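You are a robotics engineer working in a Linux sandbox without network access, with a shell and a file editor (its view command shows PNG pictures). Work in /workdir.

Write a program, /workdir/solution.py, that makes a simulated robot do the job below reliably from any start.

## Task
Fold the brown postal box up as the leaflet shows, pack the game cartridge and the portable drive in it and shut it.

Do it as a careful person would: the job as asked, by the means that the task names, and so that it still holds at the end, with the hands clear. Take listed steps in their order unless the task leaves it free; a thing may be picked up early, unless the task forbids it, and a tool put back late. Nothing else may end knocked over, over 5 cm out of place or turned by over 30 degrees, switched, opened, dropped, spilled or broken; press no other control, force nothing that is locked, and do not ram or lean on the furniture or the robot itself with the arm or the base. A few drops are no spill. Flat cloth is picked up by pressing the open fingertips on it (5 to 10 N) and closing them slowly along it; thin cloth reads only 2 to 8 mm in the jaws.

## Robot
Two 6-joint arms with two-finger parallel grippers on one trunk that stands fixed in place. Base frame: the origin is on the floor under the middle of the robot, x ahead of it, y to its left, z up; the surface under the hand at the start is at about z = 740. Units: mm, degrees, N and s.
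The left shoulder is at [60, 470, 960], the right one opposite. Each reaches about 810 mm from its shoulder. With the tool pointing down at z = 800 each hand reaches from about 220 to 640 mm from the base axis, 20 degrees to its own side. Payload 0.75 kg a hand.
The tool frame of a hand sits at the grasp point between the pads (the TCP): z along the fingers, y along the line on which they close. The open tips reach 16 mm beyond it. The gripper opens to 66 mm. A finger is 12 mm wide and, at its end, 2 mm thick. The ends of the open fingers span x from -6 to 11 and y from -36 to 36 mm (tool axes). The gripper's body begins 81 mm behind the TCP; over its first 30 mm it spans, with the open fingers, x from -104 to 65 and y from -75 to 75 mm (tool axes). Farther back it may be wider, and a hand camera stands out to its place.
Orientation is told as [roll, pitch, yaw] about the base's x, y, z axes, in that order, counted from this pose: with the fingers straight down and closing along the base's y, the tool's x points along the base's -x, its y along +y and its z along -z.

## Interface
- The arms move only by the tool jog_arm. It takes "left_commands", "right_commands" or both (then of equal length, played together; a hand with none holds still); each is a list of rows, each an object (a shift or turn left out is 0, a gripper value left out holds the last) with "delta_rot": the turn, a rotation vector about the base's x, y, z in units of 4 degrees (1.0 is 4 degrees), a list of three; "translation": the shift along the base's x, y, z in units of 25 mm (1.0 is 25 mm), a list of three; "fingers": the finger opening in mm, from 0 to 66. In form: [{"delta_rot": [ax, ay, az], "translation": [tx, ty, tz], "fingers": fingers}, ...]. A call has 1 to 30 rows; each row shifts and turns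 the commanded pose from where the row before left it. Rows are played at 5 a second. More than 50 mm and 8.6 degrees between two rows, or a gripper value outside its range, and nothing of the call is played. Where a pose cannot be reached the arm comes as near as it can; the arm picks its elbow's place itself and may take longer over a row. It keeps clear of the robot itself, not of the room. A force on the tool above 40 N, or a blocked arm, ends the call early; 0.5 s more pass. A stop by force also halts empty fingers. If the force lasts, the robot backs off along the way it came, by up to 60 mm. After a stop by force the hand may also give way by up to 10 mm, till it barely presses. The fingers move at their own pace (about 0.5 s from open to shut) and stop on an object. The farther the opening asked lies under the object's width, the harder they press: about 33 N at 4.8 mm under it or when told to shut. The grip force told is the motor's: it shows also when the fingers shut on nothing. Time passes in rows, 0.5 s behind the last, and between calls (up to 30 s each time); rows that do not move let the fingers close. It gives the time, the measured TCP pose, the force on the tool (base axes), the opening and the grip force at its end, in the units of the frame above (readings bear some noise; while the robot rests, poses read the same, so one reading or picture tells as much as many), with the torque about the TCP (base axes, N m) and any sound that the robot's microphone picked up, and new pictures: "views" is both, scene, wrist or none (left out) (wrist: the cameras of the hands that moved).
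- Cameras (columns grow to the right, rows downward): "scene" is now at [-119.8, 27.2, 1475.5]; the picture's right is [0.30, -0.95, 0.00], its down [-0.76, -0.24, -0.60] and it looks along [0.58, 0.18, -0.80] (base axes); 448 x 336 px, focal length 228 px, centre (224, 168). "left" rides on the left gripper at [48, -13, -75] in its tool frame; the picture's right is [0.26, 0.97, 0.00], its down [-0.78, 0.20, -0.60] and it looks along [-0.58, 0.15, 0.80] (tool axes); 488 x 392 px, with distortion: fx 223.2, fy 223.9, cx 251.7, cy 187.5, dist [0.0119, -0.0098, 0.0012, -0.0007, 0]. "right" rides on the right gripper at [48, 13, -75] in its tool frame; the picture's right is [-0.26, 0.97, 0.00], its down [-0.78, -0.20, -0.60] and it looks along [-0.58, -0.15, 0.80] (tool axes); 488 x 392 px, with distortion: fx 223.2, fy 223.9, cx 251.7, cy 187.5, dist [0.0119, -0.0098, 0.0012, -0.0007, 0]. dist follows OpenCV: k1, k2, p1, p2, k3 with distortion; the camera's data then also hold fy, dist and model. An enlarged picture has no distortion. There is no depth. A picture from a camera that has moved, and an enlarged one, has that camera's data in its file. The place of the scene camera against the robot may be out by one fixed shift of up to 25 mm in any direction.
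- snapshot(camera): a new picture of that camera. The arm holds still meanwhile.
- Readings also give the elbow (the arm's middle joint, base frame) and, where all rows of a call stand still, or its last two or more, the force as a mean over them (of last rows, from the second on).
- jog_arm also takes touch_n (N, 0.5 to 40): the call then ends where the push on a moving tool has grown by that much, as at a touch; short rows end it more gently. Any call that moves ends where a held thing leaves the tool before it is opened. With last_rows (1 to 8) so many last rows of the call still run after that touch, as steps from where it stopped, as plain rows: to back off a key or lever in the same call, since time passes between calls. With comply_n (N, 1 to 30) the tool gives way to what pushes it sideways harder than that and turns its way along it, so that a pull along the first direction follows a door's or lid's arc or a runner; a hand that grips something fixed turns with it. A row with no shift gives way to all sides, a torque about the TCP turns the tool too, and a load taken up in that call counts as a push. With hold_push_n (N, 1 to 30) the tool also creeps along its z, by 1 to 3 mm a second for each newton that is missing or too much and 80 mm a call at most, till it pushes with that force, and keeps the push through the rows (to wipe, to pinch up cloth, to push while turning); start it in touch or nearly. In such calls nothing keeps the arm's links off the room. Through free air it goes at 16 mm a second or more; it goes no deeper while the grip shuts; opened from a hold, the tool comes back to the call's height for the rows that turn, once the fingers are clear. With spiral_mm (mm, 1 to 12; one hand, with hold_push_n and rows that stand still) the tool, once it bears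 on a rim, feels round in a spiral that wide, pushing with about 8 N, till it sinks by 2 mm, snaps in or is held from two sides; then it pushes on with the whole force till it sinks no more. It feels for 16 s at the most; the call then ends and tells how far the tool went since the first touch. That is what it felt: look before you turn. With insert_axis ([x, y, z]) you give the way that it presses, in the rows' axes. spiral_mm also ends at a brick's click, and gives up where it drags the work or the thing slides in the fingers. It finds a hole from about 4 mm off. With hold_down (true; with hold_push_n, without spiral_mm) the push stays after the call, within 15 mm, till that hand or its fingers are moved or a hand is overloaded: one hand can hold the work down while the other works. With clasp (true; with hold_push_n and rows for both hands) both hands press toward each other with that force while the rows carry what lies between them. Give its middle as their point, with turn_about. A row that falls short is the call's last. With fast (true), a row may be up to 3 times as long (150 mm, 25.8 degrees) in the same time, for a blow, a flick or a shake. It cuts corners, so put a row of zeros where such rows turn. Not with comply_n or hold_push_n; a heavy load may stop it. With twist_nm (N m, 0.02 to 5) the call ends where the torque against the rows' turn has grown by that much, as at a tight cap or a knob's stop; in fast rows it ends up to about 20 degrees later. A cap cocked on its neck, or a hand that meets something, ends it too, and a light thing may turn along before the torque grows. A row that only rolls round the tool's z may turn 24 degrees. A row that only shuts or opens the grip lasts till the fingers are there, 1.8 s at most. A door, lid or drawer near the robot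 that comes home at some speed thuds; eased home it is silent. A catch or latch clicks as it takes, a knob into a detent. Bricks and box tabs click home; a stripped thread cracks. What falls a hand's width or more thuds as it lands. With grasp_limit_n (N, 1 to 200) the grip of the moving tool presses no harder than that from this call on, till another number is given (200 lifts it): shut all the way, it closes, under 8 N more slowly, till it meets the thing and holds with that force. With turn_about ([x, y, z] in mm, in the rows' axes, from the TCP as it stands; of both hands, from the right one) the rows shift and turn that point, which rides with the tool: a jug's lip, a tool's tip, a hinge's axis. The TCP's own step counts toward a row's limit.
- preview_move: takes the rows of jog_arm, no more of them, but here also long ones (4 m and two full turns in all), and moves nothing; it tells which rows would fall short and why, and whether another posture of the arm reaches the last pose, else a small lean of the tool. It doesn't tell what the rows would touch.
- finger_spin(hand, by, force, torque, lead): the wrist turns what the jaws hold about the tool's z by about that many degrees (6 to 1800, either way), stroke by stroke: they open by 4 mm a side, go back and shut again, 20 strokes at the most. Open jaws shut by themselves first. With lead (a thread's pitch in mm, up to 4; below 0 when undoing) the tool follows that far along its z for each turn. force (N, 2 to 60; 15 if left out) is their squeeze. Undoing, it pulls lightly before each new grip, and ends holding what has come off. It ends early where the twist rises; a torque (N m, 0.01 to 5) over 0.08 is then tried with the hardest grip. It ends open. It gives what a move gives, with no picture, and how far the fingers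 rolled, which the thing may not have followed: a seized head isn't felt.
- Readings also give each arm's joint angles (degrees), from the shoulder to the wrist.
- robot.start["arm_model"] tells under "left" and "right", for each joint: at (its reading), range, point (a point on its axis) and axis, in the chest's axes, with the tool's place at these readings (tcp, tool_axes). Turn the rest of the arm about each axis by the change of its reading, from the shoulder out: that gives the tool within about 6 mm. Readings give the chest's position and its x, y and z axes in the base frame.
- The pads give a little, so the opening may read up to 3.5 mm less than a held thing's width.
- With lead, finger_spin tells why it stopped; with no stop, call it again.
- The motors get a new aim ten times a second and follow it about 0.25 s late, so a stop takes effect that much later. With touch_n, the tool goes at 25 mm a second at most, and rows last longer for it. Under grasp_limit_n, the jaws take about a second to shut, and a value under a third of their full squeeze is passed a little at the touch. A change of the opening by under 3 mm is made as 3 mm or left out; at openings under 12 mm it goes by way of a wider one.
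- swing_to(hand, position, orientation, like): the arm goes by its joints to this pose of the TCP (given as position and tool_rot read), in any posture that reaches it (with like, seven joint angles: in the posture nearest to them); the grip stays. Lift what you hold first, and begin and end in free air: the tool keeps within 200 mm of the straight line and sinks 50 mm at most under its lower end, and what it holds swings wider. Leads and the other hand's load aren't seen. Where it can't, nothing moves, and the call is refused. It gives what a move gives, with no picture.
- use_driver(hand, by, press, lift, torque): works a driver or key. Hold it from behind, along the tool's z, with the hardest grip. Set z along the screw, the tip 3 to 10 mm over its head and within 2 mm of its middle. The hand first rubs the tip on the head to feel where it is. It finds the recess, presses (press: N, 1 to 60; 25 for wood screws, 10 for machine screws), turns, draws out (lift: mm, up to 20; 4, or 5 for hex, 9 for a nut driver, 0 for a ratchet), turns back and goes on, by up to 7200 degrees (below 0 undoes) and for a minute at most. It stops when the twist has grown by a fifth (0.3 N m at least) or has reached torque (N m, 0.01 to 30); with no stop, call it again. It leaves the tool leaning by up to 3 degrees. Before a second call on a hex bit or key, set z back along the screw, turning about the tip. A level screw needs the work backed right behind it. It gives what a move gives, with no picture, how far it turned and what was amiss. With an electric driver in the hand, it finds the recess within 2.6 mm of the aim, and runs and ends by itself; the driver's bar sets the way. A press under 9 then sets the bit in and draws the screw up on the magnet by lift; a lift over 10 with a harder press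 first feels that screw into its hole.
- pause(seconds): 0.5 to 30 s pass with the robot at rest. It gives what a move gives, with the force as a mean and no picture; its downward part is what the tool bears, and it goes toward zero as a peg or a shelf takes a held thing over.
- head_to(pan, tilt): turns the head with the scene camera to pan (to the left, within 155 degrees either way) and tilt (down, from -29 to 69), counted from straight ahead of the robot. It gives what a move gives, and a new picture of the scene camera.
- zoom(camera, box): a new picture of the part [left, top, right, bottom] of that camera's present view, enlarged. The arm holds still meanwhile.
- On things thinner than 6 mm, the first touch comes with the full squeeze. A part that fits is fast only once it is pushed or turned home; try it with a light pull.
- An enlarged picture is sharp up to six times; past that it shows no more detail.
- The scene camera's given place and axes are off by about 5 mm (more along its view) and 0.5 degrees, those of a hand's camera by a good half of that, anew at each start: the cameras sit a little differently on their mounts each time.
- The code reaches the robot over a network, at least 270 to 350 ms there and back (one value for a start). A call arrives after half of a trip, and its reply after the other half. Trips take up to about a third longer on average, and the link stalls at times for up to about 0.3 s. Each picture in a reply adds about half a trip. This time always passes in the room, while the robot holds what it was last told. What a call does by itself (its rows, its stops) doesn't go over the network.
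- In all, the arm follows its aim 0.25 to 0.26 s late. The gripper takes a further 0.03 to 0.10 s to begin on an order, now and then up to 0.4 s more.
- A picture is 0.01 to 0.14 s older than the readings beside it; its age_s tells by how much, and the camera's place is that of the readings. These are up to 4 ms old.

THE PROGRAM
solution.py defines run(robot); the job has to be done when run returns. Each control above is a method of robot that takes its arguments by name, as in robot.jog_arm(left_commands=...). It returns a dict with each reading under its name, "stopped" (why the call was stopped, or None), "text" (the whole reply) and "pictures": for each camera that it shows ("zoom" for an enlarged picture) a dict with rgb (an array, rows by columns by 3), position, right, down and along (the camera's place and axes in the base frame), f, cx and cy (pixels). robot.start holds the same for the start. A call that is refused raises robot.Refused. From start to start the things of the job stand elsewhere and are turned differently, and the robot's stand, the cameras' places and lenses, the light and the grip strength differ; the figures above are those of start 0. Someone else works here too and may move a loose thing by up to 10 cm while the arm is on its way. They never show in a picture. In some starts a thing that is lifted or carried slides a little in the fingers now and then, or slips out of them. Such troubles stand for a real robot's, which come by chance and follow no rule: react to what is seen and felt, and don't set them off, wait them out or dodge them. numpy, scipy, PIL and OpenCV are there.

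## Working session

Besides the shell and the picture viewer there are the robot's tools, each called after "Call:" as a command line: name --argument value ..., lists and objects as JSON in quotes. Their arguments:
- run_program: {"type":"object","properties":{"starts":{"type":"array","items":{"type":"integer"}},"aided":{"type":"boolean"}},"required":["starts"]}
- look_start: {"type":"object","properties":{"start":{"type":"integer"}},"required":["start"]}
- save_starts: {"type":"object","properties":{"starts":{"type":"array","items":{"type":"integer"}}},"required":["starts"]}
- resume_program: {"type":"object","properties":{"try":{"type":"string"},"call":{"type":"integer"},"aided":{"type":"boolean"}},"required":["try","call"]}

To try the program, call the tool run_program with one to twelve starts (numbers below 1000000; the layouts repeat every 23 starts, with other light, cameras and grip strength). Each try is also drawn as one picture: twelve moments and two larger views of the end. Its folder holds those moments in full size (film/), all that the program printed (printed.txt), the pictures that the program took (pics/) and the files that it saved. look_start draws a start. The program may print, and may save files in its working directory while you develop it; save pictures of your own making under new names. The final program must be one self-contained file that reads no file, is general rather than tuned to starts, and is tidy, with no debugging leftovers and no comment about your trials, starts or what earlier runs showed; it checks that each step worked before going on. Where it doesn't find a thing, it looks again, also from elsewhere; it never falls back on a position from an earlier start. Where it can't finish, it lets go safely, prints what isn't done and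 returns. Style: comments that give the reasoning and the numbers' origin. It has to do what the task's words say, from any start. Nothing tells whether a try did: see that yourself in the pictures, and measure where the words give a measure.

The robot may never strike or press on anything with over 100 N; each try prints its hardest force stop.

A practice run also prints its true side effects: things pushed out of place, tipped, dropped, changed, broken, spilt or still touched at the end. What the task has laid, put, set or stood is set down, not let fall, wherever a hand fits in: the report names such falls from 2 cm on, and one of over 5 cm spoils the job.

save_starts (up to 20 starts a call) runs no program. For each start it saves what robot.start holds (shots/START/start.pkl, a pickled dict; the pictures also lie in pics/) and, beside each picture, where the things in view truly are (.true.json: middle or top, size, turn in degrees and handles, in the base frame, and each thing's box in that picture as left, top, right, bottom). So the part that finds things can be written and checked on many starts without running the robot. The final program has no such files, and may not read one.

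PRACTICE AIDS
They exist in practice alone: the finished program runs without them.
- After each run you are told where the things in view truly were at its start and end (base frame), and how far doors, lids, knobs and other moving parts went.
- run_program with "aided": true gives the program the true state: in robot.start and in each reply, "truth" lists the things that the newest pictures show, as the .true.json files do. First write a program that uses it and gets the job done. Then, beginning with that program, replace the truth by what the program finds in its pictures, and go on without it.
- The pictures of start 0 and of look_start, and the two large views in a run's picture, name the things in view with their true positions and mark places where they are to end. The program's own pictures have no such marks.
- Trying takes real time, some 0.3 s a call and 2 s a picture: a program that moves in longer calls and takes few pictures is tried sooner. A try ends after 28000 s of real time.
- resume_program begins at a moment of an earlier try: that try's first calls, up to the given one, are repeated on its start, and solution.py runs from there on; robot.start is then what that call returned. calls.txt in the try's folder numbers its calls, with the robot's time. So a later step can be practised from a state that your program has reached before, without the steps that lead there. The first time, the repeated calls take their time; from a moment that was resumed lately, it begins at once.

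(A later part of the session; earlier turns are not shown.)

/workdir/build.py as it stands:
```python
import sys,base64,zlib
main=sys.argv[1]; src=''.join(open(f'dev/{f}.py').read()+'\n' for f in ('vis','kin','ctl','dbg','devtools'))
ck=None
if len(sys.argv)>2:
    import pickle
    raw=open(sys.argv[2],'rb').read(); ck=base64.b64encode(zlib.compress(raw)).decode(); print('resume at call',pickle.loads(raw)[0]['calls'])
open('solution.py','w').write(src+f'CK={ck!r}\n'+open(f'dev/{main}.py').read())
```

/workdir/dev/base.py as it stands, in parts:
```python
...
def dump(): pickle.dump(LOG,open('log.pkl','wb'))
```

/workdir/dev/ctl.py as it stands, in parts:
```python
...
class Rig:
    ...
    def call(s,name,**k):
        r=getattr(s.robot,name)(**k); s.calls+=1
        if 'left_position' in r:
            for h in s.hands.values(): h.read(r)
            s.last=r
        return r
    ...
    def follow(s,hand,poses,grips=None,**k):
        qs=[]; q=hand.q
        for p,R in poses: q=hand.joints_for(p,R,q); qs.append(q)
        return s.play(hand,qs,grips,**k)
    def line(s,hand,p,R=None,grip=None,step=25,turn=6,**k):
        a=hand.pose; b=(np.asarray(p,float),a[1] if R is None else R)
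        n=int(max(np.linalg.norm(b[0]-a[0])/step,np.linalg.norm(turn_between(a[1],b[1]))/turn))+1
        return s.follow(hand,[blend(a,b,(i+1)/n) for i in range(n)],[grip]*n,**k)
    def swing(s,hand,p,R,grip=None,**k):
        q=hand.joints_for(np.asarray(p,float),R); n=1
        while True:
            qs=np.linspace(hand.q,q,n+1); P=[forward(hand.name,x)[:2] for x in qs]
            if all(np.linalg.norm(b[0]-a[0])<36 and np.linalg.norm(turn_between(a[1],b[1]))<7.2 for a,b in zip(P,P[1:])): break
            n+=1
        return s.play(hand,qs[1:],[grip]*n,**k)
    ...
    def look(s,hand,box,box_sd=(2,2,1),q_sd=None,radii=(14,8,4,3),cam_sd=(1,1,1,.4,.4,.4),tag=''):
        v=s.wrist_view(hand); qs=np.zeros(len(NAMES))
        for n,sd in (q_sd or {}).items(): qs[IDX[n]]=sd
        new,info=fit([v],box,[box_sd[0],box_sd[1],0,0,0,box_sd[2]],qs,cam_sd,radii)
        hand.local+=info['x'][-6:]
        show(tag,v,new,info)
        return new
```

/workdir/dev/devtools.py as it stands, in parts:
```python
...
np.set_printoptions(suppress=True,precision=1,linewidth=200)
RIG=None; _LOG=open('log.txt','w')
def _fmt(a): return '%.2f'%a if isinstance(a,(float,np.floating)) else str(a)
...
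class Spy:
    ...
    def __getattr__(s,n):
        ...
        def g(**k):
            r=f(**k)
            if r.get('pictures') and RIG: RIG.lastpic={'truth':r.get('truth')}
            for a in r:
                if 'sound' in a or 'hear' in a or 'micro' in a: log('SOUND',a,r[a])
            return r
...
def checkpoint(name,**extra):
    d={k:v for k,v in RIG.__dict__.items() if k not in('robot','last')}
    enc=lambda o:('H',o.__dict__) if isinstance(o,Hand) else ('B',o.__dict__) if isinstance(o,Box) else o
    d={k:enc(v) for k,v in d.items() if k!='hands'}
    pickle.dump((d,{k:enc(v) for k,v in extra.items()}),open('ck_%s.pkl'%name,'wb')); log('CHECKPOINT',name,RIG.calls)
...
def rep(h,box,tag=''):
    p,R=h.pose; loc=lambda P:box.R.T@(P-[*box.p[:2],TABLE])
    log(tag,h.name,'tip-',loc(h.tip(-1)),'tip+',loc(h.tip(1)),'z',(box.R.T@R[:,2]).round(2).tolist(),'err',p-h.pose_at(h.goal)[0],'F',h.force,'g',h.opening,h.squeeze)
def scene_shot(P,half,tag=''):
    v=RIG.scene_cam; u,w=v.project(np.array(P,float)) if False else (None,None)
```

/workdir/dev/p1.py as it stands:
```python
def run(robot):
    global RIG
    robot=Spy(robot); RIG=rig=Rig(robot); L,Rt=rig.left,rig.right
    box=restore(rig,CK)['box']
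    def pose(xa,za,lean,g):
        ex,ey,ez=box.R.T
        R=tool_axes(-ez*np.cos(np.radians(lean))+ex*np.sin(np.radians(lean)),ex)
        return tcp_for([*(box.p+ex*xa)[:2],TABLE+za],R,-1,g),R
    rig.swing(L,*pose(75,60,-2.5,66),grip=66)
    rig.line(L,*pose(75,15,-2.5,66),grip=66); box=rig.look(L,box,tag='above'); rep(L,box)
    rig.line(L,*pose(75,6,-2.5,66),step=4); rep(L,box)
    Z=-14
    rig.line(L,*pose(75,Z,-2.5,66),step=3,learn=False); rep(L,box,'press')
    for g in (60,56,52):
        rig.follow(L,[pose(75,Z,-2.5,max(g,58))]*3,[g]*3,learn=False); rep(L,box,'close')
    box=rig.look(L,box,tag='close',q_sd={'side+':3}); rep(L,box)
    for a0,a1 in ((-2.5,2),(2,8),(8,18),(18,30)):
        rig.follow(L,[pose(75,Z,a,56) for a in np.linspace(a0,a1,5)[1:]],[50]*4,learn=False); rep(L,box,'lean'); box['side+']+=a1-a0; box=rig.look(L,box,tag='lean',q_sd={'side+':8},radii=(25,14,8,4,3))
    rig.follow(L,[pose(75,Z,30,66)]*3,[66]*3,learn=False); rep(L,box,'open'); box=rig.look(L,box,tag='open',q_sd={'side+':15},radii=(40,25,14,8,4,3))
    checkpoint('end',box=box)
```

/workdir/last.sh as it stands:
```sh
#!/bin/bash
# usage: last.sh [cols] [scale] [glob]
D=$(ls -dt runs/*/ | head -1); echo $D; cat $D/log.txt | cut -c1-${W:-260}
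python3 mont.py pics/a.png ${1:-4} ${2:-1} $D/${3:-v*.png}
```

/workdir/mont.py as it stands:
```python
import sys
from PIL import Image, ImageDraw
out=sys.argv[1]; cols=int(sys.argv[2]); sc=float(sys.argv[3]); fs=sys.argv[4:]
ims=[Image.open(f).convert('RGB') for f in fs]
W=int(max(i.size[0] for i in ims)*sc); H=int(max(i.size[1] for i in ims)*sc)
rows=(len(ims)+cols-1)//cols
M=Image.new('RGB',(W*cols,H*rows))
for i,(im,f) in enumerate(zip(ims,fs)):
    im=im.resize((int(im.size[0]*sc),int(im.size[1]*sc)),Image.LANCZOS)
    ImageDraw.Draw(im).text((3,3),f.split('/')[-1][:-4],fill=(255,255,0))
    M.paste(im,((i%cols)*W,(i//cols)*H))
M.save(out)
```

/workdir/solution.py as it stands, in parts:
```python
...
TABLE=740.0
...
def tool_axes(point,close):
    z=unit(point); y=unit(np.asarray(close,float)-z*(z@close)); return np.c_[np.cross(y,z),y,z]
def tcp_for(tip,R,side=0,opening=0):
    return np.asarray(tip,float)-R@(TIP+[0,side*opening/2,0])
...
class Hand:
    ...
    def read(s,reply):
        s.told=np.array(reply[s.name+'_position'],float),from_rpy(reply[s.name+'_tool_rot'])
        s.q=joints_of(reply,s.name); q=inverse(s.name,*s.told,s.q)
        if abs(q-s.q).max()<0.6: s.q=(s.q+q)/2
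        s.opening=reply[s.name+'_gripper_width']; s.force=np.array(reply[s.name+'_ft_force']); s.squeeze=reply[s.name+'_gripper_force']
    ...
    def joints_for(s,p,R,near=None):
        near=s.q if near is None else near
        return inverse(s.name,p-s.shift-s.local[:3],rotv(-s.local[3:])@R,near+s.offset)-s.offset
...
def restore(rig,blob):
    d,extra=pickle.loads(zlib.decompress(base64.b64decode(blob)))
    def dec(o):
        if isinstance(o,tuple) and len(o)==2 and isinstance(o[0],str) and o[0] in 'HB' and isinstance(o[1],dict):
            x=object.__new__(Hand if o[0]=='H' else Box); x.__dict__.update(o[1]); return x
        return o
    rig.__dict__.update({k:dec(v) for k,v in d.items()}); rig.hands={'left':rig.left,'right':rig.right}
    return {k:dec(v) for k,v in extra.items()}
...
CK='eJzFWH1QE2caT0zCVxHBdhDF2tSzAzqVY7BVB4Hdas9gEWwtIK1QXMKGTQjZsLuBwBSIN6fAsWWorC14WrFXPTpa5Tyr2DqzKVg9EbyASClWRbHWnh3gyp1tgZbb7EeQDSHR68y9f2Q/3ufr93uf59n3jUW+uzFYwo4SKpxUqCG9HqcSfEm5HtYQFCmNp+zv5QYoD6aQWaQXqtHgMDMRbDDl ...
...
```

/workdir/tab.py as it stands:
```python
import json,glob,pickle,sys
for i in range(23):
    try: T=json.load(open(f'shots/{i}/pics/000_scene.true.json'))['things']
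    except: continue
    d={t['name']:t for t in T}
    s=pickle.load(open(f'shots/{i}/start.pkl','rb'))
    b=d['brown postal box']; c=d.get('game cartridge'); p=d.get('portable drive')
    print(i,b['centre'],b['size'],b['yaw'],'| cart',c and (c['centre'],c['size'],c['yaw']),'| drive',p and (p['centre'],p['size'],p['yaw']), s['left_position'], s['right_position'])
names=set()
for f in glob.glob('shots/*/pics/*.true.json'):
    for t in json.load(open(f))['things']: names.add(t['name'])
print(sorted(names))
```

```bash
cd /workdir && cat runs/011_start20/log.txt | cut -c1-300; cat runs/011_start20/calls.txt | cut -c1-200 | tail -30; ls runs/011_start20 runs/011_start20/film; cat runs/010_start20/log.txt | cut -c1-300; python3 tab.py; ls pics | head -50
```

```text
[12] see above 244 0.00 [403. 299.] -0.30  cam [-0. -0. -0. -0. -0.  0.] | T box=[403, 299, 741],0,tilt0
[12]  left tip- [109.5 -15.1  65.9] tip+ [44.5 -4.8 62.6] z [0.08, 0.23, -0.97] err [-32.6  -7.1  51. ] F [-7.   5.3  1.6] g 65.90 0.10
[13]  left tip- [109.5 -15.1  65.9] tip+ [44.5 -4.8 62.6] z [0.08, 0.23, -0.97] err [-32.6  -7.1  60. ] F [-7.   5.3  1.6] g 65.90 0.10
1 3.5 s jog_arm
2 5.3 s jog_arm
3 5.6 s snapshot
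4 9.1 s jog_arm
5 9.4 s snapshot
6 14.7 s jog_arm
7 15.0 s snapshot
8 20.7 s jog_arm
9 21.0 s snapshot
10 27.0 s jog_arm
11 33.7 s jog_arm
12 33.9 s snapshot
13 40.8 s jog_arm
14 47.2 s jog_arm
runs/011_start20:
calls.txt
film
film.png
log.txt
pics
printed.txt
solution.py
v012_above.png

runs/011_start20/film:
00_0s.png
01_5s.png
02_5s.png
03_15s.png
04_21s.png
05_27s.png
06_27s.png
07_34s.png
08_41s.png
09_47s.png
10_47s.png
11_47s.png
[3] cal left 404 0.98 [-0.1  0.3  0.2  0.9  2.1  0.9  7.7 -0.3  2.3] [ 0. -0.  0.  0.  0. -0.]
[5] cal left 474 1.00 [-0.1  0.   0.7  0.8  1.9  1.1  9.8 -0.3  2.2] [ 0.1  0.2  0.  -0.1  0.1 -0. ]
[7] cal left 244 0.99 [-0.3 -0.4  1.1  0.8  1.9  0.8 12.3  0.2  1.5] [ 0.1 -0.4  0.5  0.4  0.  -0. ]
[9] cal left 242 0.99 [-0.3 -0.6  1.   0.8  2.2  0.8 12.  -0.2 -0.8] [-0.3 -0.2  0.5 -0.1  0.1  0.3]
[9] CHECKPOINT cal 9
[11] see above 250 0.94 [402.2 299.8] -0.41  cam [ 0.2 -0.2 -0.2 -0.4 -0.1  0.1] | T box=[403, 299, 741],0,tilt0
[11]  left tip- [146.2   1.7  22.4] tip+ [80.4  1.1 24.9] z [-0.04, 0.0, -1.0] err [0.3 2.1 0.3] F [-9.4  3.5  2.7] g 65.90 0.00
[12]  left tip- [147.9   0.1   7.9] tip+ [82.  -0.5 10. ] z [-0.03, -0.0, -1.0] err [ 2.8 -0.4  2.4] F [0.7 0.4 4.5] g 65.90 0.00
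[15]  left tip- [146.3   0.2   6.4] tip+ [80.5 -0.1  9. ] z [-0.04, -0.0, -1.0] err [ 1.3 -0.2  1.1] F [-1.1  0.1 -5.4] g 65.90 0.10
[16] see low 243 0.93 [402.7 298.8] -0.44  cam [-0.1  0.3  0.3  0.2  0.2 -0.1] | T box=[403, 299, 741],0,tilt0
[17] press left tip- [147.7   0.6   0.6] tip+ [81.8  0.5  2.9] z [-0.04, -0.0, -1.0] err [2.7 0.3 8.2] F [-10.3   4.2  11.1] g 65.90 0.10
[18] see press 236 0.94 [403.  298.6] -0.47  cam [-0.1  0.   0.4  0.   0.  -0. ] | T box=[403, 299, 741],0,tilt0
[18]  left tip- [147.4   0.9   1. ] tip+ [81.5  0.8  3.3] z [-0.04, -0.0, -1.0] err [2.7 0.3 8.2] F [-10.3   4.2  11.1] g 65.90 0.10
[19] close left tip- [142.5   0.4   1.6] tip+ [84.5  0.2  3.3] z [-0.03, -0.01, -1.0] err [ 5.3 -0.   8.7] F [ 9.6 -1.2 10.9] g 58.00 0.10
[20] see close 234 0.94 [405.3 298. ] -0.33  cam [-0.6  0.2  0.2 -0.   0.  -0.1] | T box=[406, 298, 741],0,tilt0 right_side=0 right_back_ear=0 back_wall=0
[21] close left tip- [135.1   0.8   2. ] tip+ [82.4  0.6  3.7] z [-0.03, -0.0, -1.0] err [3.6 0.7 9. ] F [ 5.5  0.5 13.4] g 52.80 1.90
[22] see close 227 0.94 [405.9 297.7] -0.29 side+=1 cam [-0.2  0.1  0.1 -0.1  0.  -0. ] | T box=[406, 298, 741],0,tilt0 right_side=0 right_back_ear=0 back_wall=0 left_back_ear=0
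[23] lean left tip- [131.8   0.4  11.5] tip+ [82.1  0.4  4. ] z [0.15, 0.0, -0.99] err [3.1 0.4 9.3] F [ 7.1 -1.2  4.1] g 50.20 1.10
[24] see lean 219 0.94 [406.4 297.5] -0.28 side+=1 cam [-0.1  0.1  0.1  0.  -0.  -0. ] | T box=[407, 297, 741],0,tilt0 right_side=0 right_back_ear=0 left_back_ear=0
[25] lean left tip- [130.4  -0.   20.8] tip+ [83.  -0.5  4.7] z [0.32, 0.0, -0.95] err [ 3.7 -0.3 10. ] F [ 4.8 -1.4  4.3] g 50.00 0.60
[26] see lean 208 0.96 [407.7 296.5] -0.17 side+=1 cam [-0.3  0.3 -0.2  0.  -0.  -0.1] | T box=[409, 296, 741],0,tilt0 right_side=0 right_back_ear=0 left_back_ear=0
[27] lean left tip- [124.6  -0.2  29.6] tip+ [82.3 -0.8  5.2] z [0.5, -0.0, -0.87] err [ 2.8 -0.2  9.9] F [ 7.8 -2.6 -1.1] g 48.80 0.10
[28] see lean 198 0.96 [408.7 295.5] -0.03 side+=1 cam [-0.2  0.3 -0.1  0.2  0.  -0.1] | T box=[410, 295, 741],0,tilt0 right_side=0 right_back_ear=0 left_back_ear=0
0 [408.0, 292.0, 741.0] [173.0, 128.0, 3.0] -29.0 | cart ([351.0, 13.0, 748.0], [86.0, 54.0, 16.0], 175.0) | drive ([458.0, 53.0, 748.0], [80.0, 50.0, 16.0], 136.0) [407.2, 333.3, 1057.1] [397.2, -599.8, 980.0]
1 [311.0, 251.0, 741.0] [173.0, 128.0, 3.0] -19.0 | cart ([539.0, 64.0, 748.0], [86.0, 54.0, 16.0], 69.0) | drive ([443.0, 56.0, 748.0], [80.0, 50.0, 16.0], -99.0) [309.1, 333.4, 1036.2] [348.3, -44.1, 970.6]
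2 [459.0, 327.0, 741.0] [173.0, 128.0, 3.0] 29.0 | cart ([341.0, 6.0, 748.0], [86.0, 54.0, 16.0], -138.0) | drive ([514.0, 60.0, 748.0], [80.0, 50.0, 16.0], -163.0) [415.3, 407.1, 1025.5] [350.8, -12.5, 973.3]
3 [317.0, 311.0, 741.0] [173.0, 128.0, 3.0] -112.0 | cart ([259.0, 74.0, 748.0], [86.0, 54.0, 16.0], 177.0) | drive ([527.0, 50.0, 748.0], [80.0, 50.0, 16.0], -81.0) [342.7, 396.6, 1032.7] [409.5, -558.0, 938.2]
4 [434.0, 273.0, 741.0] [173.0, 128.0, 3.0] -91.0 | cart ([367.0, 1.0, 748.0], [86.0, 54.0, 16.0], -152.0) | drive ([508.0, 20.0, 748.0], [80.0, 50.0, 16.0], 12.0) [339.7, 297.7, 1032.5] [394.7, -604.1, 930.6]
5 [363.0, 370.0, 741.0] [173.0, 128.0, 3.0] -36.0 | cart ([419.0, -35.0, 748.0], [86.0, 54.0, 16.0], 15.0) | drive ([436.0, 91.0, 748.0], [80.0, 50.0, 16.0], 24.0) [360.9, 451.5, 1015.3] [351.2, 1.7, 973.1]
6 [483.0, 377.0, 741.0] [173.0, 128.0, 3.0] -54.0 | cart ([324.0, -25.0, 748.0], [86.0, 54.0, 16.0], 44.0) | drive ([462.0, 58.0, 748.0], [80.0, 50.0, 16.0], -158.0) [365.2, 448.0, 1074.2] [407.1, -565.6, 933.8]
7 [360.0, 288.0, 741.0] [173.0, 128.0, 3.0] -62.0 | cart ([339.0, -12.0, 748.0], [86.0, 54.0, 16.0], 168.0) | drive ([506.0, 93.0, 748.0], [80.0, 50.0, 16.0], -80.0) [378.7, 411.9, 1063.5] [351.2, -3.7, 966.6]
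8 [362.0, 318.0, 741.0] [173.0, 128.0, 3.0] -62.0 | cart ([253.0, 44.0, 748.0], [86.0, 54.0, 16.0], -129.0) | drive ([388.0, 60.0, 748.0], [80.0, 50.0, 16.0], -163.0) [332.3, 473.5, 1020.3] [282.7, 42.2, 940.6]
9 [366.0, 327.0, 741.0] [173.0, 128.0, 3.0] -30.0 | cart ([306.0, 44.0, 748.0], [86.0, 54.0, 16.0], -159.0) | drive ([467.0, 59.0, 748.0], [80.0, 50.0, 16.0], -46.0) [389.8, 426.0, 970.3] [286.9, 12.3, 1034.9]
10 [335.0, 294.0, 741.0] [173.0, 128.0, 3.0] -73.0 | cart ([313.0, 51.0, 748.0], [86.0, 54.0, 16.0], -139.0) | drive ([517.0, 55.0, 748.0], [80.0, 50.0, 16.0], -139.0) [333.2, 471.3, 983.3] [408.8, -561.4, 932.4]
11 [363.0, 320.0, 741.0] [173.0, 128.0, 3.0] -76.0 | cart ([282.0, 25.0, 748.0], [86.0, 54.0, 16.0], -53.0) | drive ([486.0, 33.0, 748.0], [80.0, 50.0, 16.0], 46.0) [375.8, 462.7, 1022.0] [350.8, -21.3, 993.5]
12 [417.0, 341.0, 741.0] [173.0, 128.0, 3.0] -91.0 | cart ([430.0, 151.0, 748.0], [86.0, 54.0, 16.0], -78.0) | drive ([462.0, 18.0, 748.0], [80.0, 50.0, 16.0], -158.0) [351.5, 400.0, 997.0] [405.1, -573.4, 931.4]
13 [458.0, 323.0, 741.0] [173.0, 128.0, 3.0] 7.0 | cart ([312.0, 24.0, 748.0], [86.0, 54.0, 16.0], 101.0) | drive ([453.0, 4.0, 748.0], [80.0, 50.0, 16.0], -144.0) [357.3, 365.8, 1033.3] [286.5, 8.8, 986.5]
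14 [392.0, 243.0, 741.0] [173.0, 128.0, 3.0] 12.0 | cart ([302.0, 2.0, 748.0], [86.0, 54.0, 16.0], -68.0) | drive ([439.0, 8.0, 748.0], [80.0, 50.0, 16.0], -21.0) [293.9, 337.2, 1032.7] [349.0, -35.5, 963.2]
15 [349.0, 244.0, 741.0] [173.0, 128.0, 3.0] -87.0 | cart ([360.0, 19.0, 748.0], [86.0, 54.0, 16.0], -142.0) | drive ([549.0, 74.0, 748.0], [80.0, 50.0, 16.0], 50.0) [403.0, 383.5, 1074.4] [400.8, -594.7, 1048.6]
16 [317.0, 251.0, 741.0] [173.0, 128.0, 3.0] -84.0 | cart ([335.0, 34.0, 748.0], [86.0, 54.0, 16.0], -109.0) | drive ([608.0, 94.0, 748.0], [80.0, 50.0, 16.0], 127.0) [335.4, 454.3, 992.4] [402.7, -581.0, 932.8]
17 [460.0, 299.0, 741.0] [173.0, 128.0, 3.0] 63.0 | cart ([328.0, -26.0, 748.0], [86.0, 54.0, 16.0], -15.0) | drive ([541.0, 34.0, 748.0], [80.0, 50.0, 16.0], -21.0) [389.7, 367.8, 1036.6] [397.5, -598.1, 961.3]
18 [433.0, 377.0, 741.0] [173.0, 128.0, 3.0] -124.0 | cart ([283.0, 152.0, 748.0], [86.0, 54.0, 16.0], 83.0) | drive ([442.0, -8.0, 748.0], [80.0, 50.0, 16.0], -50.0) [265.5, 421.3, 988.6] [409.0, -558.1, 932.5]
19 [385.0, 303.0, 741.0] [173.0, 128.0, 3.0] -111.0 | cart ([275.0, 36.0, 748.0], [86.0, 54.0, 16.0], -45.0) | drive ([410.0, 66.0, 748.0], [80.0, 50.0, 16.0], -61.0) [423.2, 428.5, 1073.9] [404.7, -575.0, 934.6]
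20 [403.0, 299.0, 741.0] [173.0, 128.0, 3.0] 0.0 | cart ([425.0, 71.0, 748.0], [86.0, 54.0, 16.0], 82.0) | drive ([379.0, -37.0, 748.0], [80.0, 50.0, 16.0], 175.0) [368.1, 410.8, 1007.1] [285.1, 25.6, 942.0]
21 [425.0, 278.0, 741.0] [173.0, 128.0, 3.0] -80.0 | cart ([392.0, 24.0, 748.0], [86.0, 54.0, 16.0], 74.0) | drive ([517.0, 81.0, 748.0], [80.0, 50.0, 16.0], 142.0) [362.8, 418.7, 1056.8] [399.3, -591.1, 930.5]
22 [329.0, 251.0, 741.0] [173.0, 128.0, 3.0] -56.0 | cart ([317.0, 19.0, 748.0], [86.0, 54.0, 16.0], -128.0) | drive ([590.0, 85.0, 748.0], [80.0, 50.0, 16.0], 107.0) [345.1, 370.6, 973.0] [402.3, -584.3, 972.1]
['brown postal box', 'brown postal box back wall', 'brown postal box front wall', 'brown postal box inner wall', 'brown postal box inside', 'brown postal box left back ear', 'brown postal box left front ear', 'brown postal box left lid wing', 'brown postal box left side', 'brown postal box lid', 'brown postal box lid flap', 'brown postal box right back ear', 'brown postal box right front ear', 'brown postal box right lid wing', 'brown postal box right side', 'brown postal box wall top', 'game cartridge', 'gamepad faceplate', 'left lock ring', 'modular gamepad shell', 'network plug', 'new stick module', 'portable drive', 'right lock ring', 'right stick module', 'video lead', 'video plug']
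a.png
b.png
m0.png
m1.png
ortho_raw.png
```

View /workdir/start0/pics/000_scene.png

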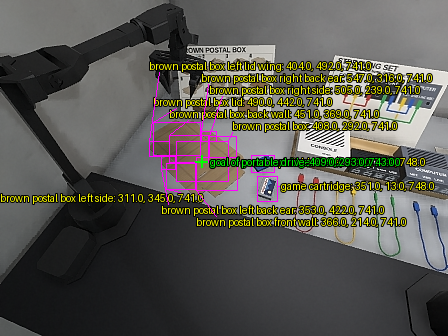

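View /workdir/runs/011_start20/film.png

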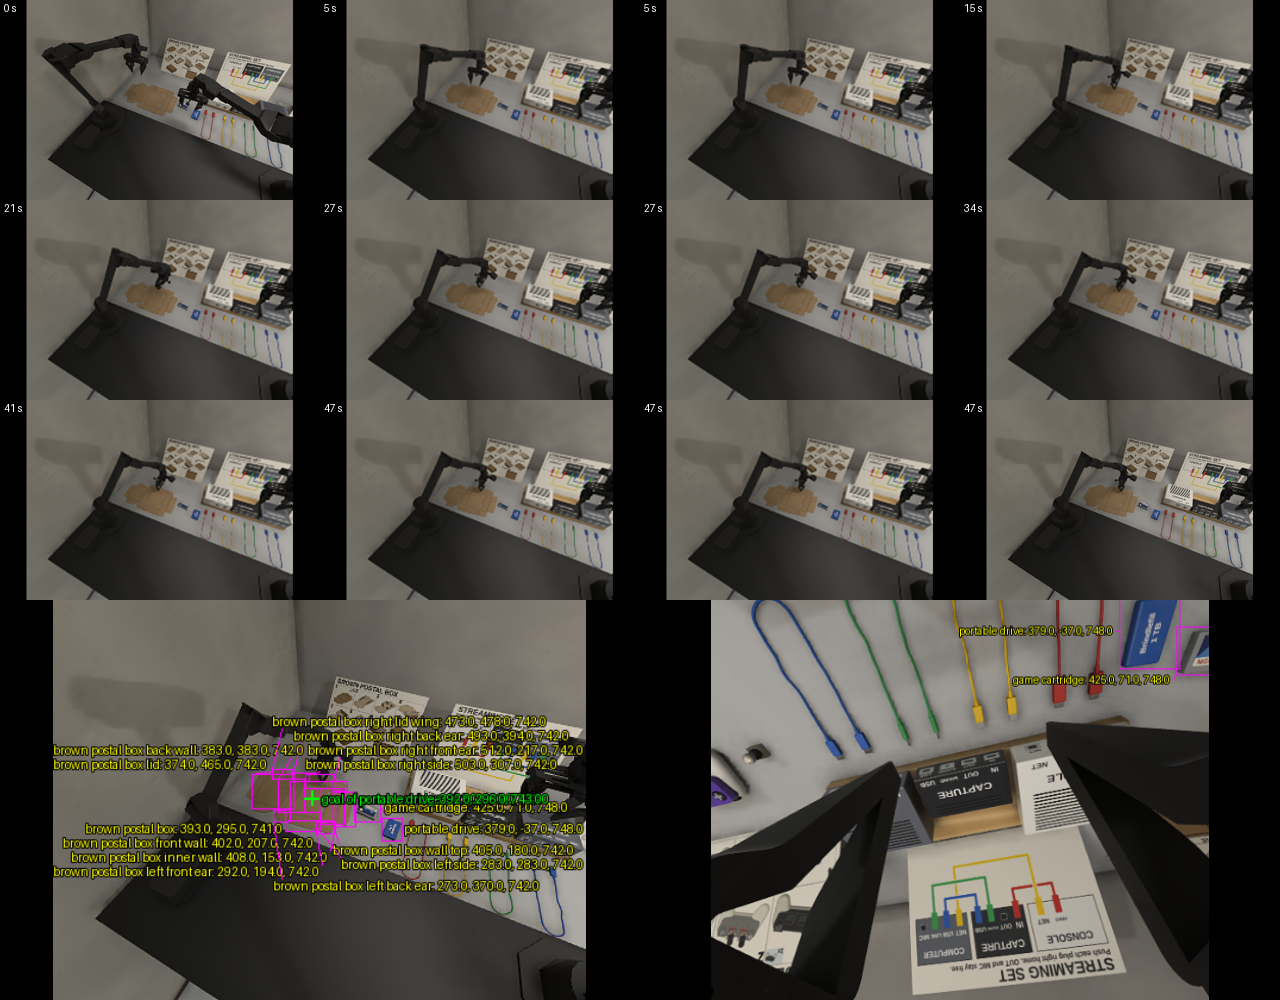

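```bash
cd /workdir && cat runs/011_start20/printed.txt | cut -c1-400; ls runs/00*/pics | head -80; cat dev/u.py
```

```text
Traceback (most recent call last):
  File "solution.py", line 457, in run
    rig.line(L,*pose(75,Z,-2.5,66),step=3,learn=False); rep(L,box,'press')
    ~~~~~~~~^^^^^^^^^^^^^^^^^^^^^^^^^^^^^^^^^^^^^^^^^^
  File "solution.py", line 343, in line
    return s.follow(hand,[blend(a,b,(i+1)/n) for i in range(n)],[grip]*n,**k)
           ~~~~~~~~^^^^^^^^^^^^^^^^^^^^^^^^^^^^^^^^^^^^^^^^^^^^^^^^^^^^^^^^^^
  File "solution.py", line 339, in follow
    return s.play(hand,qs,grips,**k)
           ~~~~~~^^^^^^^^^^^^^^^^^^^
  File "solution.py", line 333, in play
    hand.cmd=hand.told; hand.sense[:]=0; raise Halted(trouble)
                                         ^^^^^^^^^^^^^^^^^^^^^
<run_path>.Halted: stopped in row 29 (left hand): the force on the tool passed its limit at 40 N (the readings are from after the stop); the commanded pose is now the measured one
runs/002_start1/pics:
000_left.json
000_left.png
000_right.json
000_right.png
000_scene.json
000_scene.png

runs/004_start0/pics:
000_left.json
000_left.png
000_right.json
000_right.png
000_scene.json
000_scene.png
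002_scene.json
002_scene.png
003_zoom.json
003_zoom.png
004_zoom.json
004_zoom.png
005_zoom.json
005_zoom.png
006_zoom.json
006_zoom.png
007_zoom.json
007_zoom.png
008_zoom.json
008_zoom.png

runs/005_start20/pics:
000_left.json
000_left.png
000_right.json
000_right.png
000_scene.json
000_scene.png
001_left.json
001_left.png
003_left.json
003_left.png
004_left.json
004_left.png
006_left.json
006_left.png
007_left.json
007_left.png
009_left.json
009_left.png
010_scene.json
010_scene.png
012_zoom.json
012_zoom.png
014_zoom.json
014_zoom.png
017_zoom.json
017_zoom.png
019_zoom.json
019_zoom.png
022_zoom.json
022_zoom.png
023_scene.json
023_scene.png

runs/006_start20/pics:
000_left.json
000_left.png
000_right.json
000_right.png
000_scene.json
000_scene.png
002_scene.json
002_scene.png
004_scene.json
004_scene.png
008_zoom.json
008_zoom.png
009_zoom.json
009_zoom.png
012_zoom.json
import json,numpy as np,cv2
from PIL import Image
def load(f):
    c=json.load(open(f[:-4]+'.json')); c={k:(np.array(v) if isinstance(v,list) else v) for k,v in c.items()}
    c['rgb']=np.array(Image.open(f).convert('RGB')); return c
def proj(c,P):
    d=np.asarray(P,float)-c['position']; z=d@c['along']; x=d@c['right']/z; y=d@c['down']/z
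    if 'dist' in c:
        k1,k2,p1,p2,k3=c['dist']; r2=x*x+y*y; s=1+k1*r2+k2*r2*r2
        x,y=x*s+2*p1*x*y+p2*(r2+2*x*x), y*s+p1*(r2+2*y*y)+2*p2*x*y
    return np.stack([c['cx']+c['f']*x,c['cy']+c.get('fy',c['f'])*y],-1)
def ray(c,u,v):
    if 'dist' in c:
        K=np.array([[c['f'],0,c['cx']],[0,c['fy'],c['cy']],[0,0,1]]); x,y=cv2.undistortPoints(np.array([[[u,v]]],float),K,np.array(c['dist'],float))[0,0]
    else: x,y=(u-c['cx'])/c['f'],(v-c['cy'])/c['f']
    return c['along']+x*c['right']+y*c['down']
def hit(c,u,v,z):
    d=ray(c,u,v); return c['position']+d*(z-c['position'][2])/d[2]
def tri(obs):
    A=np.zeros((3,3));b=np.zeros(3)
    for c,u,v in obs:
        d=ray(c,u,v); d/=np.linalg.norm(d); M=np.eye(3)-np.outer(d,d); A+=M; b+=M@c['position']
    return np.linalg.solve(A,b)
def ortho(c,x0,x1,y0,y1,s,z,T=None):
    xs=x0+np.arange(int((x1-x0)*s))/s; ys=y1-np.arange(int((y1-y0)*s))/s
    X,Y=np.meshgrid(xs,ys); P=np.stack([X,Y,np.full_like(X,z)],-1)
    if T is not None: P=P@T[:3,:3].T+T[:3,3]
    uv=proj(c,P).astype(np.float32)-0.5
    return cv2.remap(c['rgb'],uv[...,0],uv[...,1],cv2.INTER_CUBIC)
```

```bash
cd /workdir && python3 build.py p1 runs/010_start20/ck_cal.pkl && cat > t.py <<'E'
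exec(open('solution.py').read())
class R: pass
rig=R(); box=restore(rig,CK)['box']; L=rig.left
def pose(xa,za,lean,g):
    ex,ey,ez=box.R.T
    R=tool_axes(-ez*np.cos(np.radians(lean))+ex*np.sin(np.radians(lean)),ex)
    return tcp_for([*(box.p+ex*xa)[:2],TABLE+za],R,-1,g),R
print(L.q, L.joints_for(*pose(75,60,-2.5,66)), L.offset)
E
python3 t.py; ls runs/004_start0/pics/*.png; python3 mont.py pics/a.png 3 1 runs/004_start0/pics/00[3-8]_zoom.png
```

```text
resume at call 9
[ -29.5   32.5   91.1   16.2   59.5 -119.1] [-21.   36.2  84.2  -1.8  59.2  68.7] [-0.3 -0.6  1.   0.8  2.2  0.8]
runs/004_start0/pics/000_left.png
runs/004_start0/pics/000_right.png
runs/004_start0/pics/000_scene.png
runs/004_start0/pics/002_scene.png
runs/004_start0/pics/003_zoom.png
runs/004_start0/pics/004_zoom.png
runs/004_start0/pics/005_zoom.png
runs/004_start0/pics/006_zoom.png
runs/004_start0/pics/007_zoom.png
runs/004_start0/pics/008_zoom.png
```

View /workdir/pics/a.png

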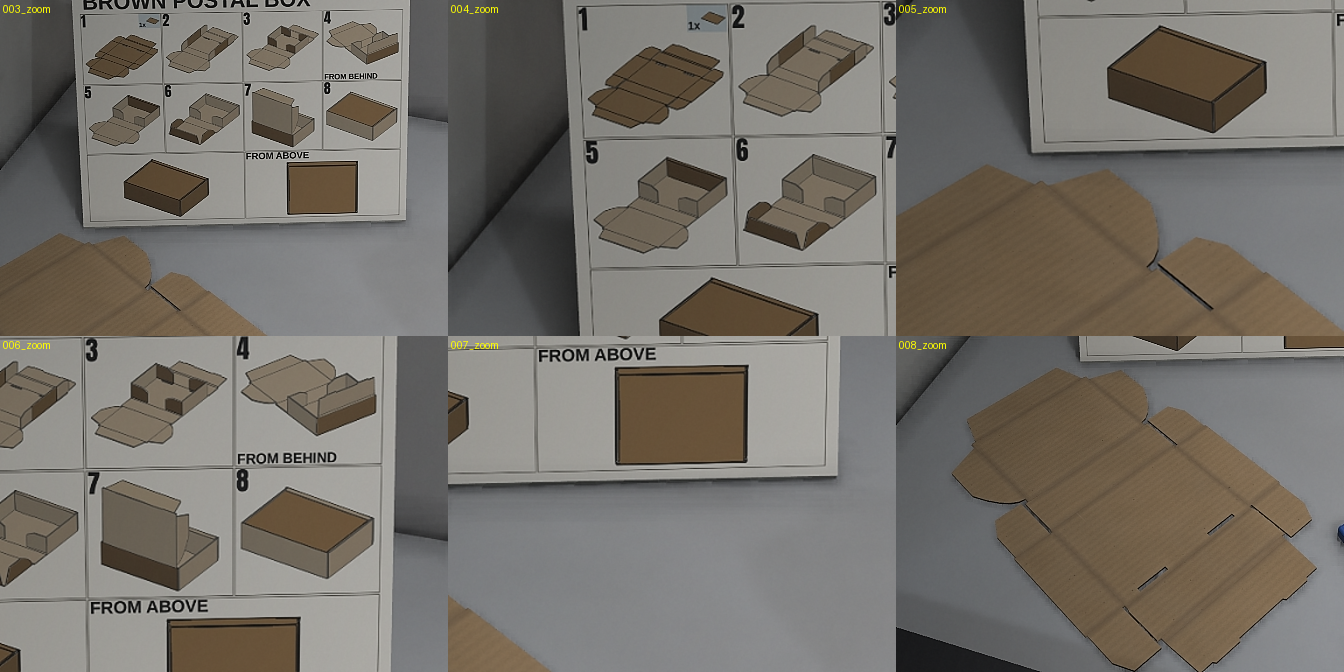

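```bash
cd /workdir && python3 - <<'E'
s=open('dev/p1.py').read()
s=s.replace("RIG=rig=Rig(robot); L,Rt=rig.left,rig.right\n    box=restore(rig,CK)['box']","RIG=rig=Rig(robot)\n    box=restore(rig,CK)['box']; L,Rt=rig.left,rig.right")
open('dev/p1.py','w').write(s)
E
python3 build.py p1 runs/010_start20/ck_cal.pkl
```

```text
resume at call 9
```

Call:
resume_program --try "runs/010_start20" --call 9 --aided true

```text
start 20: the program ran to its end; ended at 52 s after 19 calls; force stops 0; side effects: parcel is still touched; picture: runs/012_start20/film.png
truly, at the start (base frame, mm): brown postal box middle [403.0, 299.0, 741.0], turned 0.0 degrees; game cartridge middle [425.0, 71.0, 748.0], turned 82.0 degrees; brown postal box inside top [403.0, 301.0, 743.0], turned 0.0 degrees; portable drive middle [379.0, -37.0, 748.0], turned 175.0 degrees; video lead middle [310.0, -130.0, 743.0]; brown postal box inner wall middle [402.0, 156.0, 741.0], turned to 0.0 degrees (shut 90.0, open 0.0); brown postal box back wall middle [403.0, 387.0, 741.0], turned to -0.0 degrees (shut 90.0, open 0.0); brown postal box left front ear middle [292.0, 209.0, 741.0], turned to -0.0 degrees (shut 90.0, open 0.0); brown postal box lid middle [404.0, 470.0, 741.0], turned to -0.0 degrees (shut 90.0, open 0.0); brown postal box left back ear middle [293.0, 387.0, 741.0], turned to 0.0 degrees (shut 90.0, open 0.0); brown postal box left lid wing middle [304.0, 473.0, 741.0], turned to 0.0 degrees (shut 90.0, open 0.0); brown postal box wall top middle [402.0, 183.0, 741.0], turned to -0.0 degrees (shut 90.0, open 0.0); video plug middle [430.0, -102.0, 745.0], turned -90.0 degrees; brown postal box front wall middle [403.0, 211.0, 741.0], turned to -0.0 degrees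 (shut 90.0, open 0.0); brown postal box left side middle [292.0, 299.0, 741.0], turned to -0.0 degrees (shut 90.0, open 0.0); brown postal box lid flap middle [404.0, 549.0, 741.0], turned to 0.0 degrees (shut 90.0, open 0.0)
truly, at the end (base frame, mm): brown postal box middle [412.0, 292.0, 741.0], turned 0.0 degrees; game cartridge middle [425.0, 71.0, 748.0], turned 82.0 degrees; brown postal box inside top [412.0, 294.0, 743.0], turned 0.0 degrees; portable drive middle [379.0, -37.0, 748.0], turned 175.0 degrees; brown postal box right side middle [523.0, 293.0, 742.0], turned to 0.4 degrees (shut 90.0, open 0.0); brown postal box right front ear middle [523.0, 203.0, 742.0], turned to 0.2 degrees (shut 90.0, open 0.0); brown postal box right back ear middle [523.0, 380.0, 742.0], turned to 0.3 degrees (shut 90.0, open 0.0); brown postal box front wall middle [412.0, 204.0, 742.0], turned to 0.2 degrees (shut 90.0, open 0.0); brown postal box back wall middle [412.0, 381.0, 742.0], turned to 0.1 degrees (shut 90.0, open 0.0); brown postal box wall top middle [412.0, 177.0, 742.0], turned to -0.0 degrees (shut 90.0, open 0.0); brown postal box inner wall middle [412.0, 150.0, 742.0], turned to -0.0 degrees (shut 90.0, open 0.0); brown postal box right lid wing middle [512.0, 467.0, 742.0], turned to 0.4 degrees (shut 90.0, open 0.0); brown postal box lid middle [412.0, 464.0, 742.0], turned to -0.1 degrees (shut 90.0, open 0.0); brown postal box left side middle [302.0, 292.0, 742.0], turned to 0.1 degrees (shut 90.0, open 0.0); brown postal box left front ear middle [302.0, 202.0, 742.0], turned to 0.1 degrees (shut 90.0, open 0.0); brown postal box left back ear middle [302.0, 380.0, 742.0], turned to 0.1 degrees (shut 90.0, open 0.0)
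truly, parts that move: brown postal box inner wall turns from 90 (shut) to 0 (open) degrees: 0 at the start, 0 to 0 on the way, -0 at the end; brown postal box back wall turns from 90 (shut) to 0 (open) degrees: -0 at the start, -0 to 0.2 on the way, 0.1 at the end; brown postal box left front ear turns from 90 (shut) to 0 (open) degrees: -0 at the start, -0 to 0.1 on the way, 0.1 at the end; brown postal box lid turns from 90 (shut) to 0 (open) degrees: -0 at the start, -0.1 to -0 on the way, -0.1 at the end; brown postal box left back ear turns from 90 (shut) to 0 (open) degrees: 0 at the start, 0 to 0.1 on the way, 0.1 at the end; brown postal box left lid wing turns from 90 (shut) to 0 (open) degrees: 0 at the start, 0 to 0 on the way, 0 at the end; brown postal box wall top turns from 90 (shut) to 0 (open) degrees: -0 at the start, -0 to -0 on the way, -0 at the end; brown postal box front wall turns from 90 (shut) to 0 (open) degrees: -0 at the start, -0 to 0.2 on the way, 0.2 at the end
```

```bash
cd /workdir && ./last.sh 4 0.8
```

```text
runs/012_start20/
[12] see above 155 1.00 [403.1 298.2] -0.30  cam [-0.   0.2 -0.4  0.3 -0.1 -0.1] | T box=[403, 299, 741],0,tilt0
[12]  left tip- [73.5 -0.5 15.7] tip+ [139.3  -0.7  12.5] z [-0.05, -0.01, -1.0] err [-1.4 -1.5  0.9] F [1.8 0.4 3.2] g 65.90 0.00
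[13]  left tip- [73.7 -1.1  6.1] tip+ [139.5  -1.3   2.9] z [-0.05, -0.01, -1.0] err [-1.3 -1.1 -0.1] F [-11.    5.6   2.8] g 65.90 0.10
[14] press left tip- [78.  -2.3  2.1] tip+ [140.8  -2.1  -0.6] z [-0.04, -0.0, -1.0] err [ 1.4 -2.1 16.2] F [-21.    7.3  24.6] g 62.90 0.00
[15] close left tip- [79.4 -2.6  1.9] tip+ [140.5  -2.4   0.3] z [-0.03, -0.01, -1.0] err [ 4.7 -2.3 16.4] F [ 2.   1.3 23. ] g 61.20 3.20
[16] close left tip- [79.8 -2.5  2. ] tip+ [137.6  -2.2   0.2] z [-0.03, -0.01, -1.0] err [ 4.5 -2.2 16.4] F [-2.4  2.1 24. ] g 57.80 3.50
[17] close left tip- [80.2 -2.5  1.8] tip+ [136.8  -2.3   0.2] z [-0.03, -0.01, -1.0] err [ 4.3 -2.3 16.3] F [ 0.   1.2 24.8] g 56.60 10.80
[18] see close 137 0.98 [405.4 298. ] -0.09  cam [-0.6  0.   0.5 -0.1  0.1 -0. ] | T box=[406, 298, 741],0,tilt0
[18]  left tip- [77.4 -2.7  2.3] tip+ [134.   -2.7   0.7] z [-0.03, -0.01, -1.0] err [ 4.3 -2.3 16.3] F [ 0.   1.2 24.8] g 56.60 10.80
[19] lean left tip- [80.1 -2.8  2.7] tip+ [133.4  -2.8   5.1] z [0.05, -0.01, -1.0] err [ 3.6 -2.6 16.9] F [ 3.4 -0.3 15.3] g 53.40 6.40
[20] see lean 134 0.99 [405.  297.9] -0.24 side+=5 cam [ 0.1  0.   0.1  0.1 -0.   0. ] | T box=[405, 298, 741],0,tilt0 right_side=5.5
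[21] lean left tip- [82.2 -3.1  3. ] tip+ [132.7  -3.   10.9] z [0.15, -0.02, -0.99] err [ 4.5 -2.8 17.1] F [ 2.3  0.3 14.6] g 51.10 2.30
[22] see lean 134 0.99 [406.1 297.7] -0.42  cam [-0.3  0.  -0.1  0.1 -0.   0. ] | T box=[407, 298, 741],0,tilt0
[23] lean left tip- [83.8 -4.4  3.4] tip+ [131.6  -4.2  19.9] z [0.33, -0.02, -0.94] err [ 5.7 -4.  17. ] F [ 1.6 -0.4 12.3] g 50.50 0.20
[24] see lean 139 1.00 [408.3 297. ] -0.46  cam [-0.6  0.2 -0.4  0.1 -0.  -0. ] | T box=[410, 296, 741],0,tilt0
[25] lean left tip- [84.  -5.4  3.7] tip+ [126.4  -4.9  29.3] z [0.52, -0.03, -0.86] err [ 5.6 -4.7 16.5] F [0.5 0.7 9.6] g 49.60 0.10
[26] see lean 138 0.99 [410.4 295.9] -0.04  cam [-0.5  0.3 -0.7  0.3 -0.  -0.1] | T box=[413, 294, 741],0,tilt0
[27] open left tip- [80.7 -6.9  3.1] tip+ [136.3  -7.   36.8] z [0.52, -0.04, -0.86] err [ 4.6 -6.4 17.4] F [-15.9   7.6  20.8] g 65.00 0.00
[28] see open 144 1.00 [410.4 294.7] -0.51  cam [ 0.   0.3 -0.1  0.   0.1 -0. ] | T box=[412, 292, 741],0,tilt0
[28] CHECKPOINT end 28
```

```bash
cd /workdir && python3 - <<'E'
s=open('dev/devtools.py').read()
s=s.replace("""            if r.get('pictures') and RIG""","""            if RIG and 'left_position' in r:
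                REC.append((n,{a:b for a,b in k.items() if 'commands' not in a},{a:b for a,b in r.items() if a not in('pictures','truth','text')},{h:RIG.hands[h].cmd for h in RIG.hands})); pickle.dump(REC,open('rec.pkl','wb'))
            if r.get('pictures') and RIG""").replace("RIG=None;","RIG=None; REC=[];")
s=s[:s.index('def scene_shot')]
open('dev/devtools.py','w').write(s)
E
cat > dev/p1.py <<'E'
def run(robot):
    global RIG
    robot=Spy(robot); RIG=rig=Rig(robot)
    box=restore(rig,CK)['box']; L,Rt=rig.left,rig.right
    def pose(xa,za,lean,g):
        ex,ey,ez=box.R.T
        R=tool_axes(-ez*np.cos(np.radians(lean))+ex*np.sin(np.radians(lean)),ex)
        return tcp_for([*(box.p+ex*xa)[:2],TABLE+za],R,-1,g),R
    rig.swing(L,*pose(75,60,-2.5,66),grip=66)
    rig.line(L,*pose(75,15,-2.5,66),grip=66); box=rig.look(L,box,tag='above'); rep(L,box)
    rig.line(L,*pose(76,6,-2.5,66),step=4); rep(L,box)
    Z=-14
    rig.line(L,*pose(72,Z,-2.5,66),step=5,learn=False); rep(L,box,'press')
    rig.follow(L,[pose(70,Z,-2.5,58)]*6,[20]*6,learn=False,grasp_limit_n=5); rep(L,box,'close')
    box=rig.look(L,box,tag='close',q_sd={'side+':3}); rep(L,box)
    for a0,a1 in ((-2.5,20),(20,42)):
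        n=8
        rig.follow(L,[pose(70-4*(i+1)/n,Z,a,57) for i,a in enumerate(np.linspace(a0,a1,n+1)[1:])],[20]*n,learn=False); rep(L,box,'lean'); box['side+']+=1.15*(a1-a0); box=rig.look(L,box,tag='lean',q_sd={'side+':8},radii=(25,14,8,4,3))
    rig.follow(L,[pose(70,Z,42,66)]*4,[66]*4,learn=False,grasp_limit_n=200); rep(L,box,'open'); box=rig.look(L,box,tag='open',q_sd={'side+':15},radii=(40,25,14,8,4,3))
    rig.line(L,*pose(60,30,42,66)); box=rig.look(L,box,tag='up',q_sd={'side+':15},radii=(40,25,14,8,4,3))
    rig.call('pause',seconds=10); box=rig.look(L,box,tag='wait',q_sd={'side+':15},radii=(40,25,14,8,4,3))
    checkpoint('end',box=box)
E
python3 build.py p1 runs/010_start20/ck_cal.pkl
```

```text
resume at call 9
```

Call:
resume_program --try "runs/010_start20" --call 9 --aided true

```text
start 20: the program ran to its end; ended at 57 s after 17 calls; force stops 0; side effects: none; picture: runs/013_start20/film.png
truly, at the start (base frame, mm): brown postal box middle [403.0, 299.0, 741.0], turned 0.0 degrees; game cartridge middle [425.0, 71.0, 748.0], turned 82.0 degrees; brown postal box inside top [403.0, 301.0, 743.0], turned 0.0 degrees; portable drive middle [379.0, -37.0, 748.0], turned 175.0 degrees; video lead middle [310.0, -130.0, 743.0]; brown postal box inner wall middle [402.0, 156.0, 741.0], turned to 0.0 degrees (shut 90.0, open 0.0); brown postal box back wall middle [403.0, 387.0, 741.0], turned to -0.0 degrees (shut 90.0, open 0.0); brown postal box left front ear middle [292.0, 209.0, 741.0], turned to -0.0 degrees (shut 90.0, open 0.0); brown postal box lid middle [404.0, 470.0, 741.0], turned to -0.0 degrees (shut 90.0, open 0.0); brown postal box left back ear middle [293.0, 387.0, 741.0], turned to 0.0 degrees (shut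 90.0, open 0.0); brown postal box left lid wing middle [304.0, 473.0, 741.0], turned to 0.0 degrees (shut 90.0, open 0.0); brown postal box wall top middle [402.0, 183.0, 741.0], turned to -0.0 degrees (shut 90.0, open 0.0); video plug middle [430.0, -102.0, 745.0], turned -90.0 degrees; brown postal box front wall middle [403.0, 211.0, 741.0], turned to -0.0 degrees (shut 90.0, open 0.0); brown postal box left side middle [292.0, 299.0, 741.0], turned to -0.0 degrees (shut 90.0, open 0.0); brown postal box lid flap middle [404.0, 549.0, 741.0], turned to 0.0 degrees (shut 90.0, open 0.0)
truly, at the end (base frame, mm): brown postal box middle [407.0, 296.0, 742.0], turned 0.0 degrees; game cartridge middle [425.0, 71.0, 748.0], turned 82.0 degrees; brown postal box inside top [407.0, 298.0, 743.0], turned 0.0 degrees; portable drive middle [379.0, -37.0, 748.0], turned 175.0 degrees; brown postal box right side middle [518.0, 296.0, 742.0], turned to 1.2 degrees (shut 90.0, open 0.0); brown postal box right front ear middle [518.0, 206.0, 742.0], turned to 0.0 degrees (shut 90.0, open 0.0); brown postal box front wall middle [407.0, 208.0, 742.0], turned to 0.1 degrees (shut 90.0, open 0.0); brown postal box back wall middle [408.0, 385.0, 742.0], turned to -0.0 degrees (shut 90.0, open 0.0); brown postal box wall top middle [407.0, 181.0, 742.0], turned to -0.0 degrees (shut 90.0, open 0.0); brown postal box inner wall middle [407.0, 154.0, 742.0], turned to -0.0 degrees (shut 90.0, open 0.0); brown postal box left side middle [297.0, 296.0, 742.0], turned to 0.1 degrees (shut 90.0, open 0.0); brown postal box lid middle [408.0, 468.0, 742.0], turned to -0.0 degrees (shut 90.0, open 0.0); brown postal box left front ear middle [297.0, 207.0, 742.0], turned to 0.1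 degrees (shut 90.0, open 0.0); brown postal box left back ear middle [297.0, 384.0, 742.0], turned to 0.2 degrees (shut 90.0, open 0.0); brown postal box left lid wing middle [308.0, 470.0, 742.0], turned to -0.0 degrees (shut 90.0, open 0.0); brown postal box lid flap middle [408.0, 546.0, 741.0], turned to -0.0 degrees (shut 90.0, open 0.0)
truly, parts that move: brown postal box inner wall turns from 90 (shut) to 0 (open) degrees: 0 at the start, 0 to 0 on the way, -0 at the end; brown postal box back wall turns from 90 (shut) to 0 (open) degrees: -0 at the start, -0 to 0.1 on the way, -0 at the end; brown postal box left front ear turns from 90 (shut) to 0 (open) degrees: -0 at the start, -0 to 0.1 on the way, 0.1 at the end; brown postal box lid turns from 90 (shut) to 0 (open) degrees: -0 at the start, -0.1 to -0 on the way, -0 at the end; brown postal box left back ear turns from 90 (shut) to 0 (open) degrees: 0 at the start, 0 to 0.2 on the way, 0.2 at the end; brown postal box left lid wing turns from 90 (shut) to 0 (open) degrees: 0 at the start, 0 to 0 on the way, -0 at the end; brown postal box wall top turns from 90 (shut) to 0 (open) degrees: -0 at the start, -0 to -0 on the way, -0 at the end; brown postal box front wall turns from 90 (shut) to 0 (open) degrees: -0 at the start, -0 to 0.1 on the way, 0.1 at the end
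```

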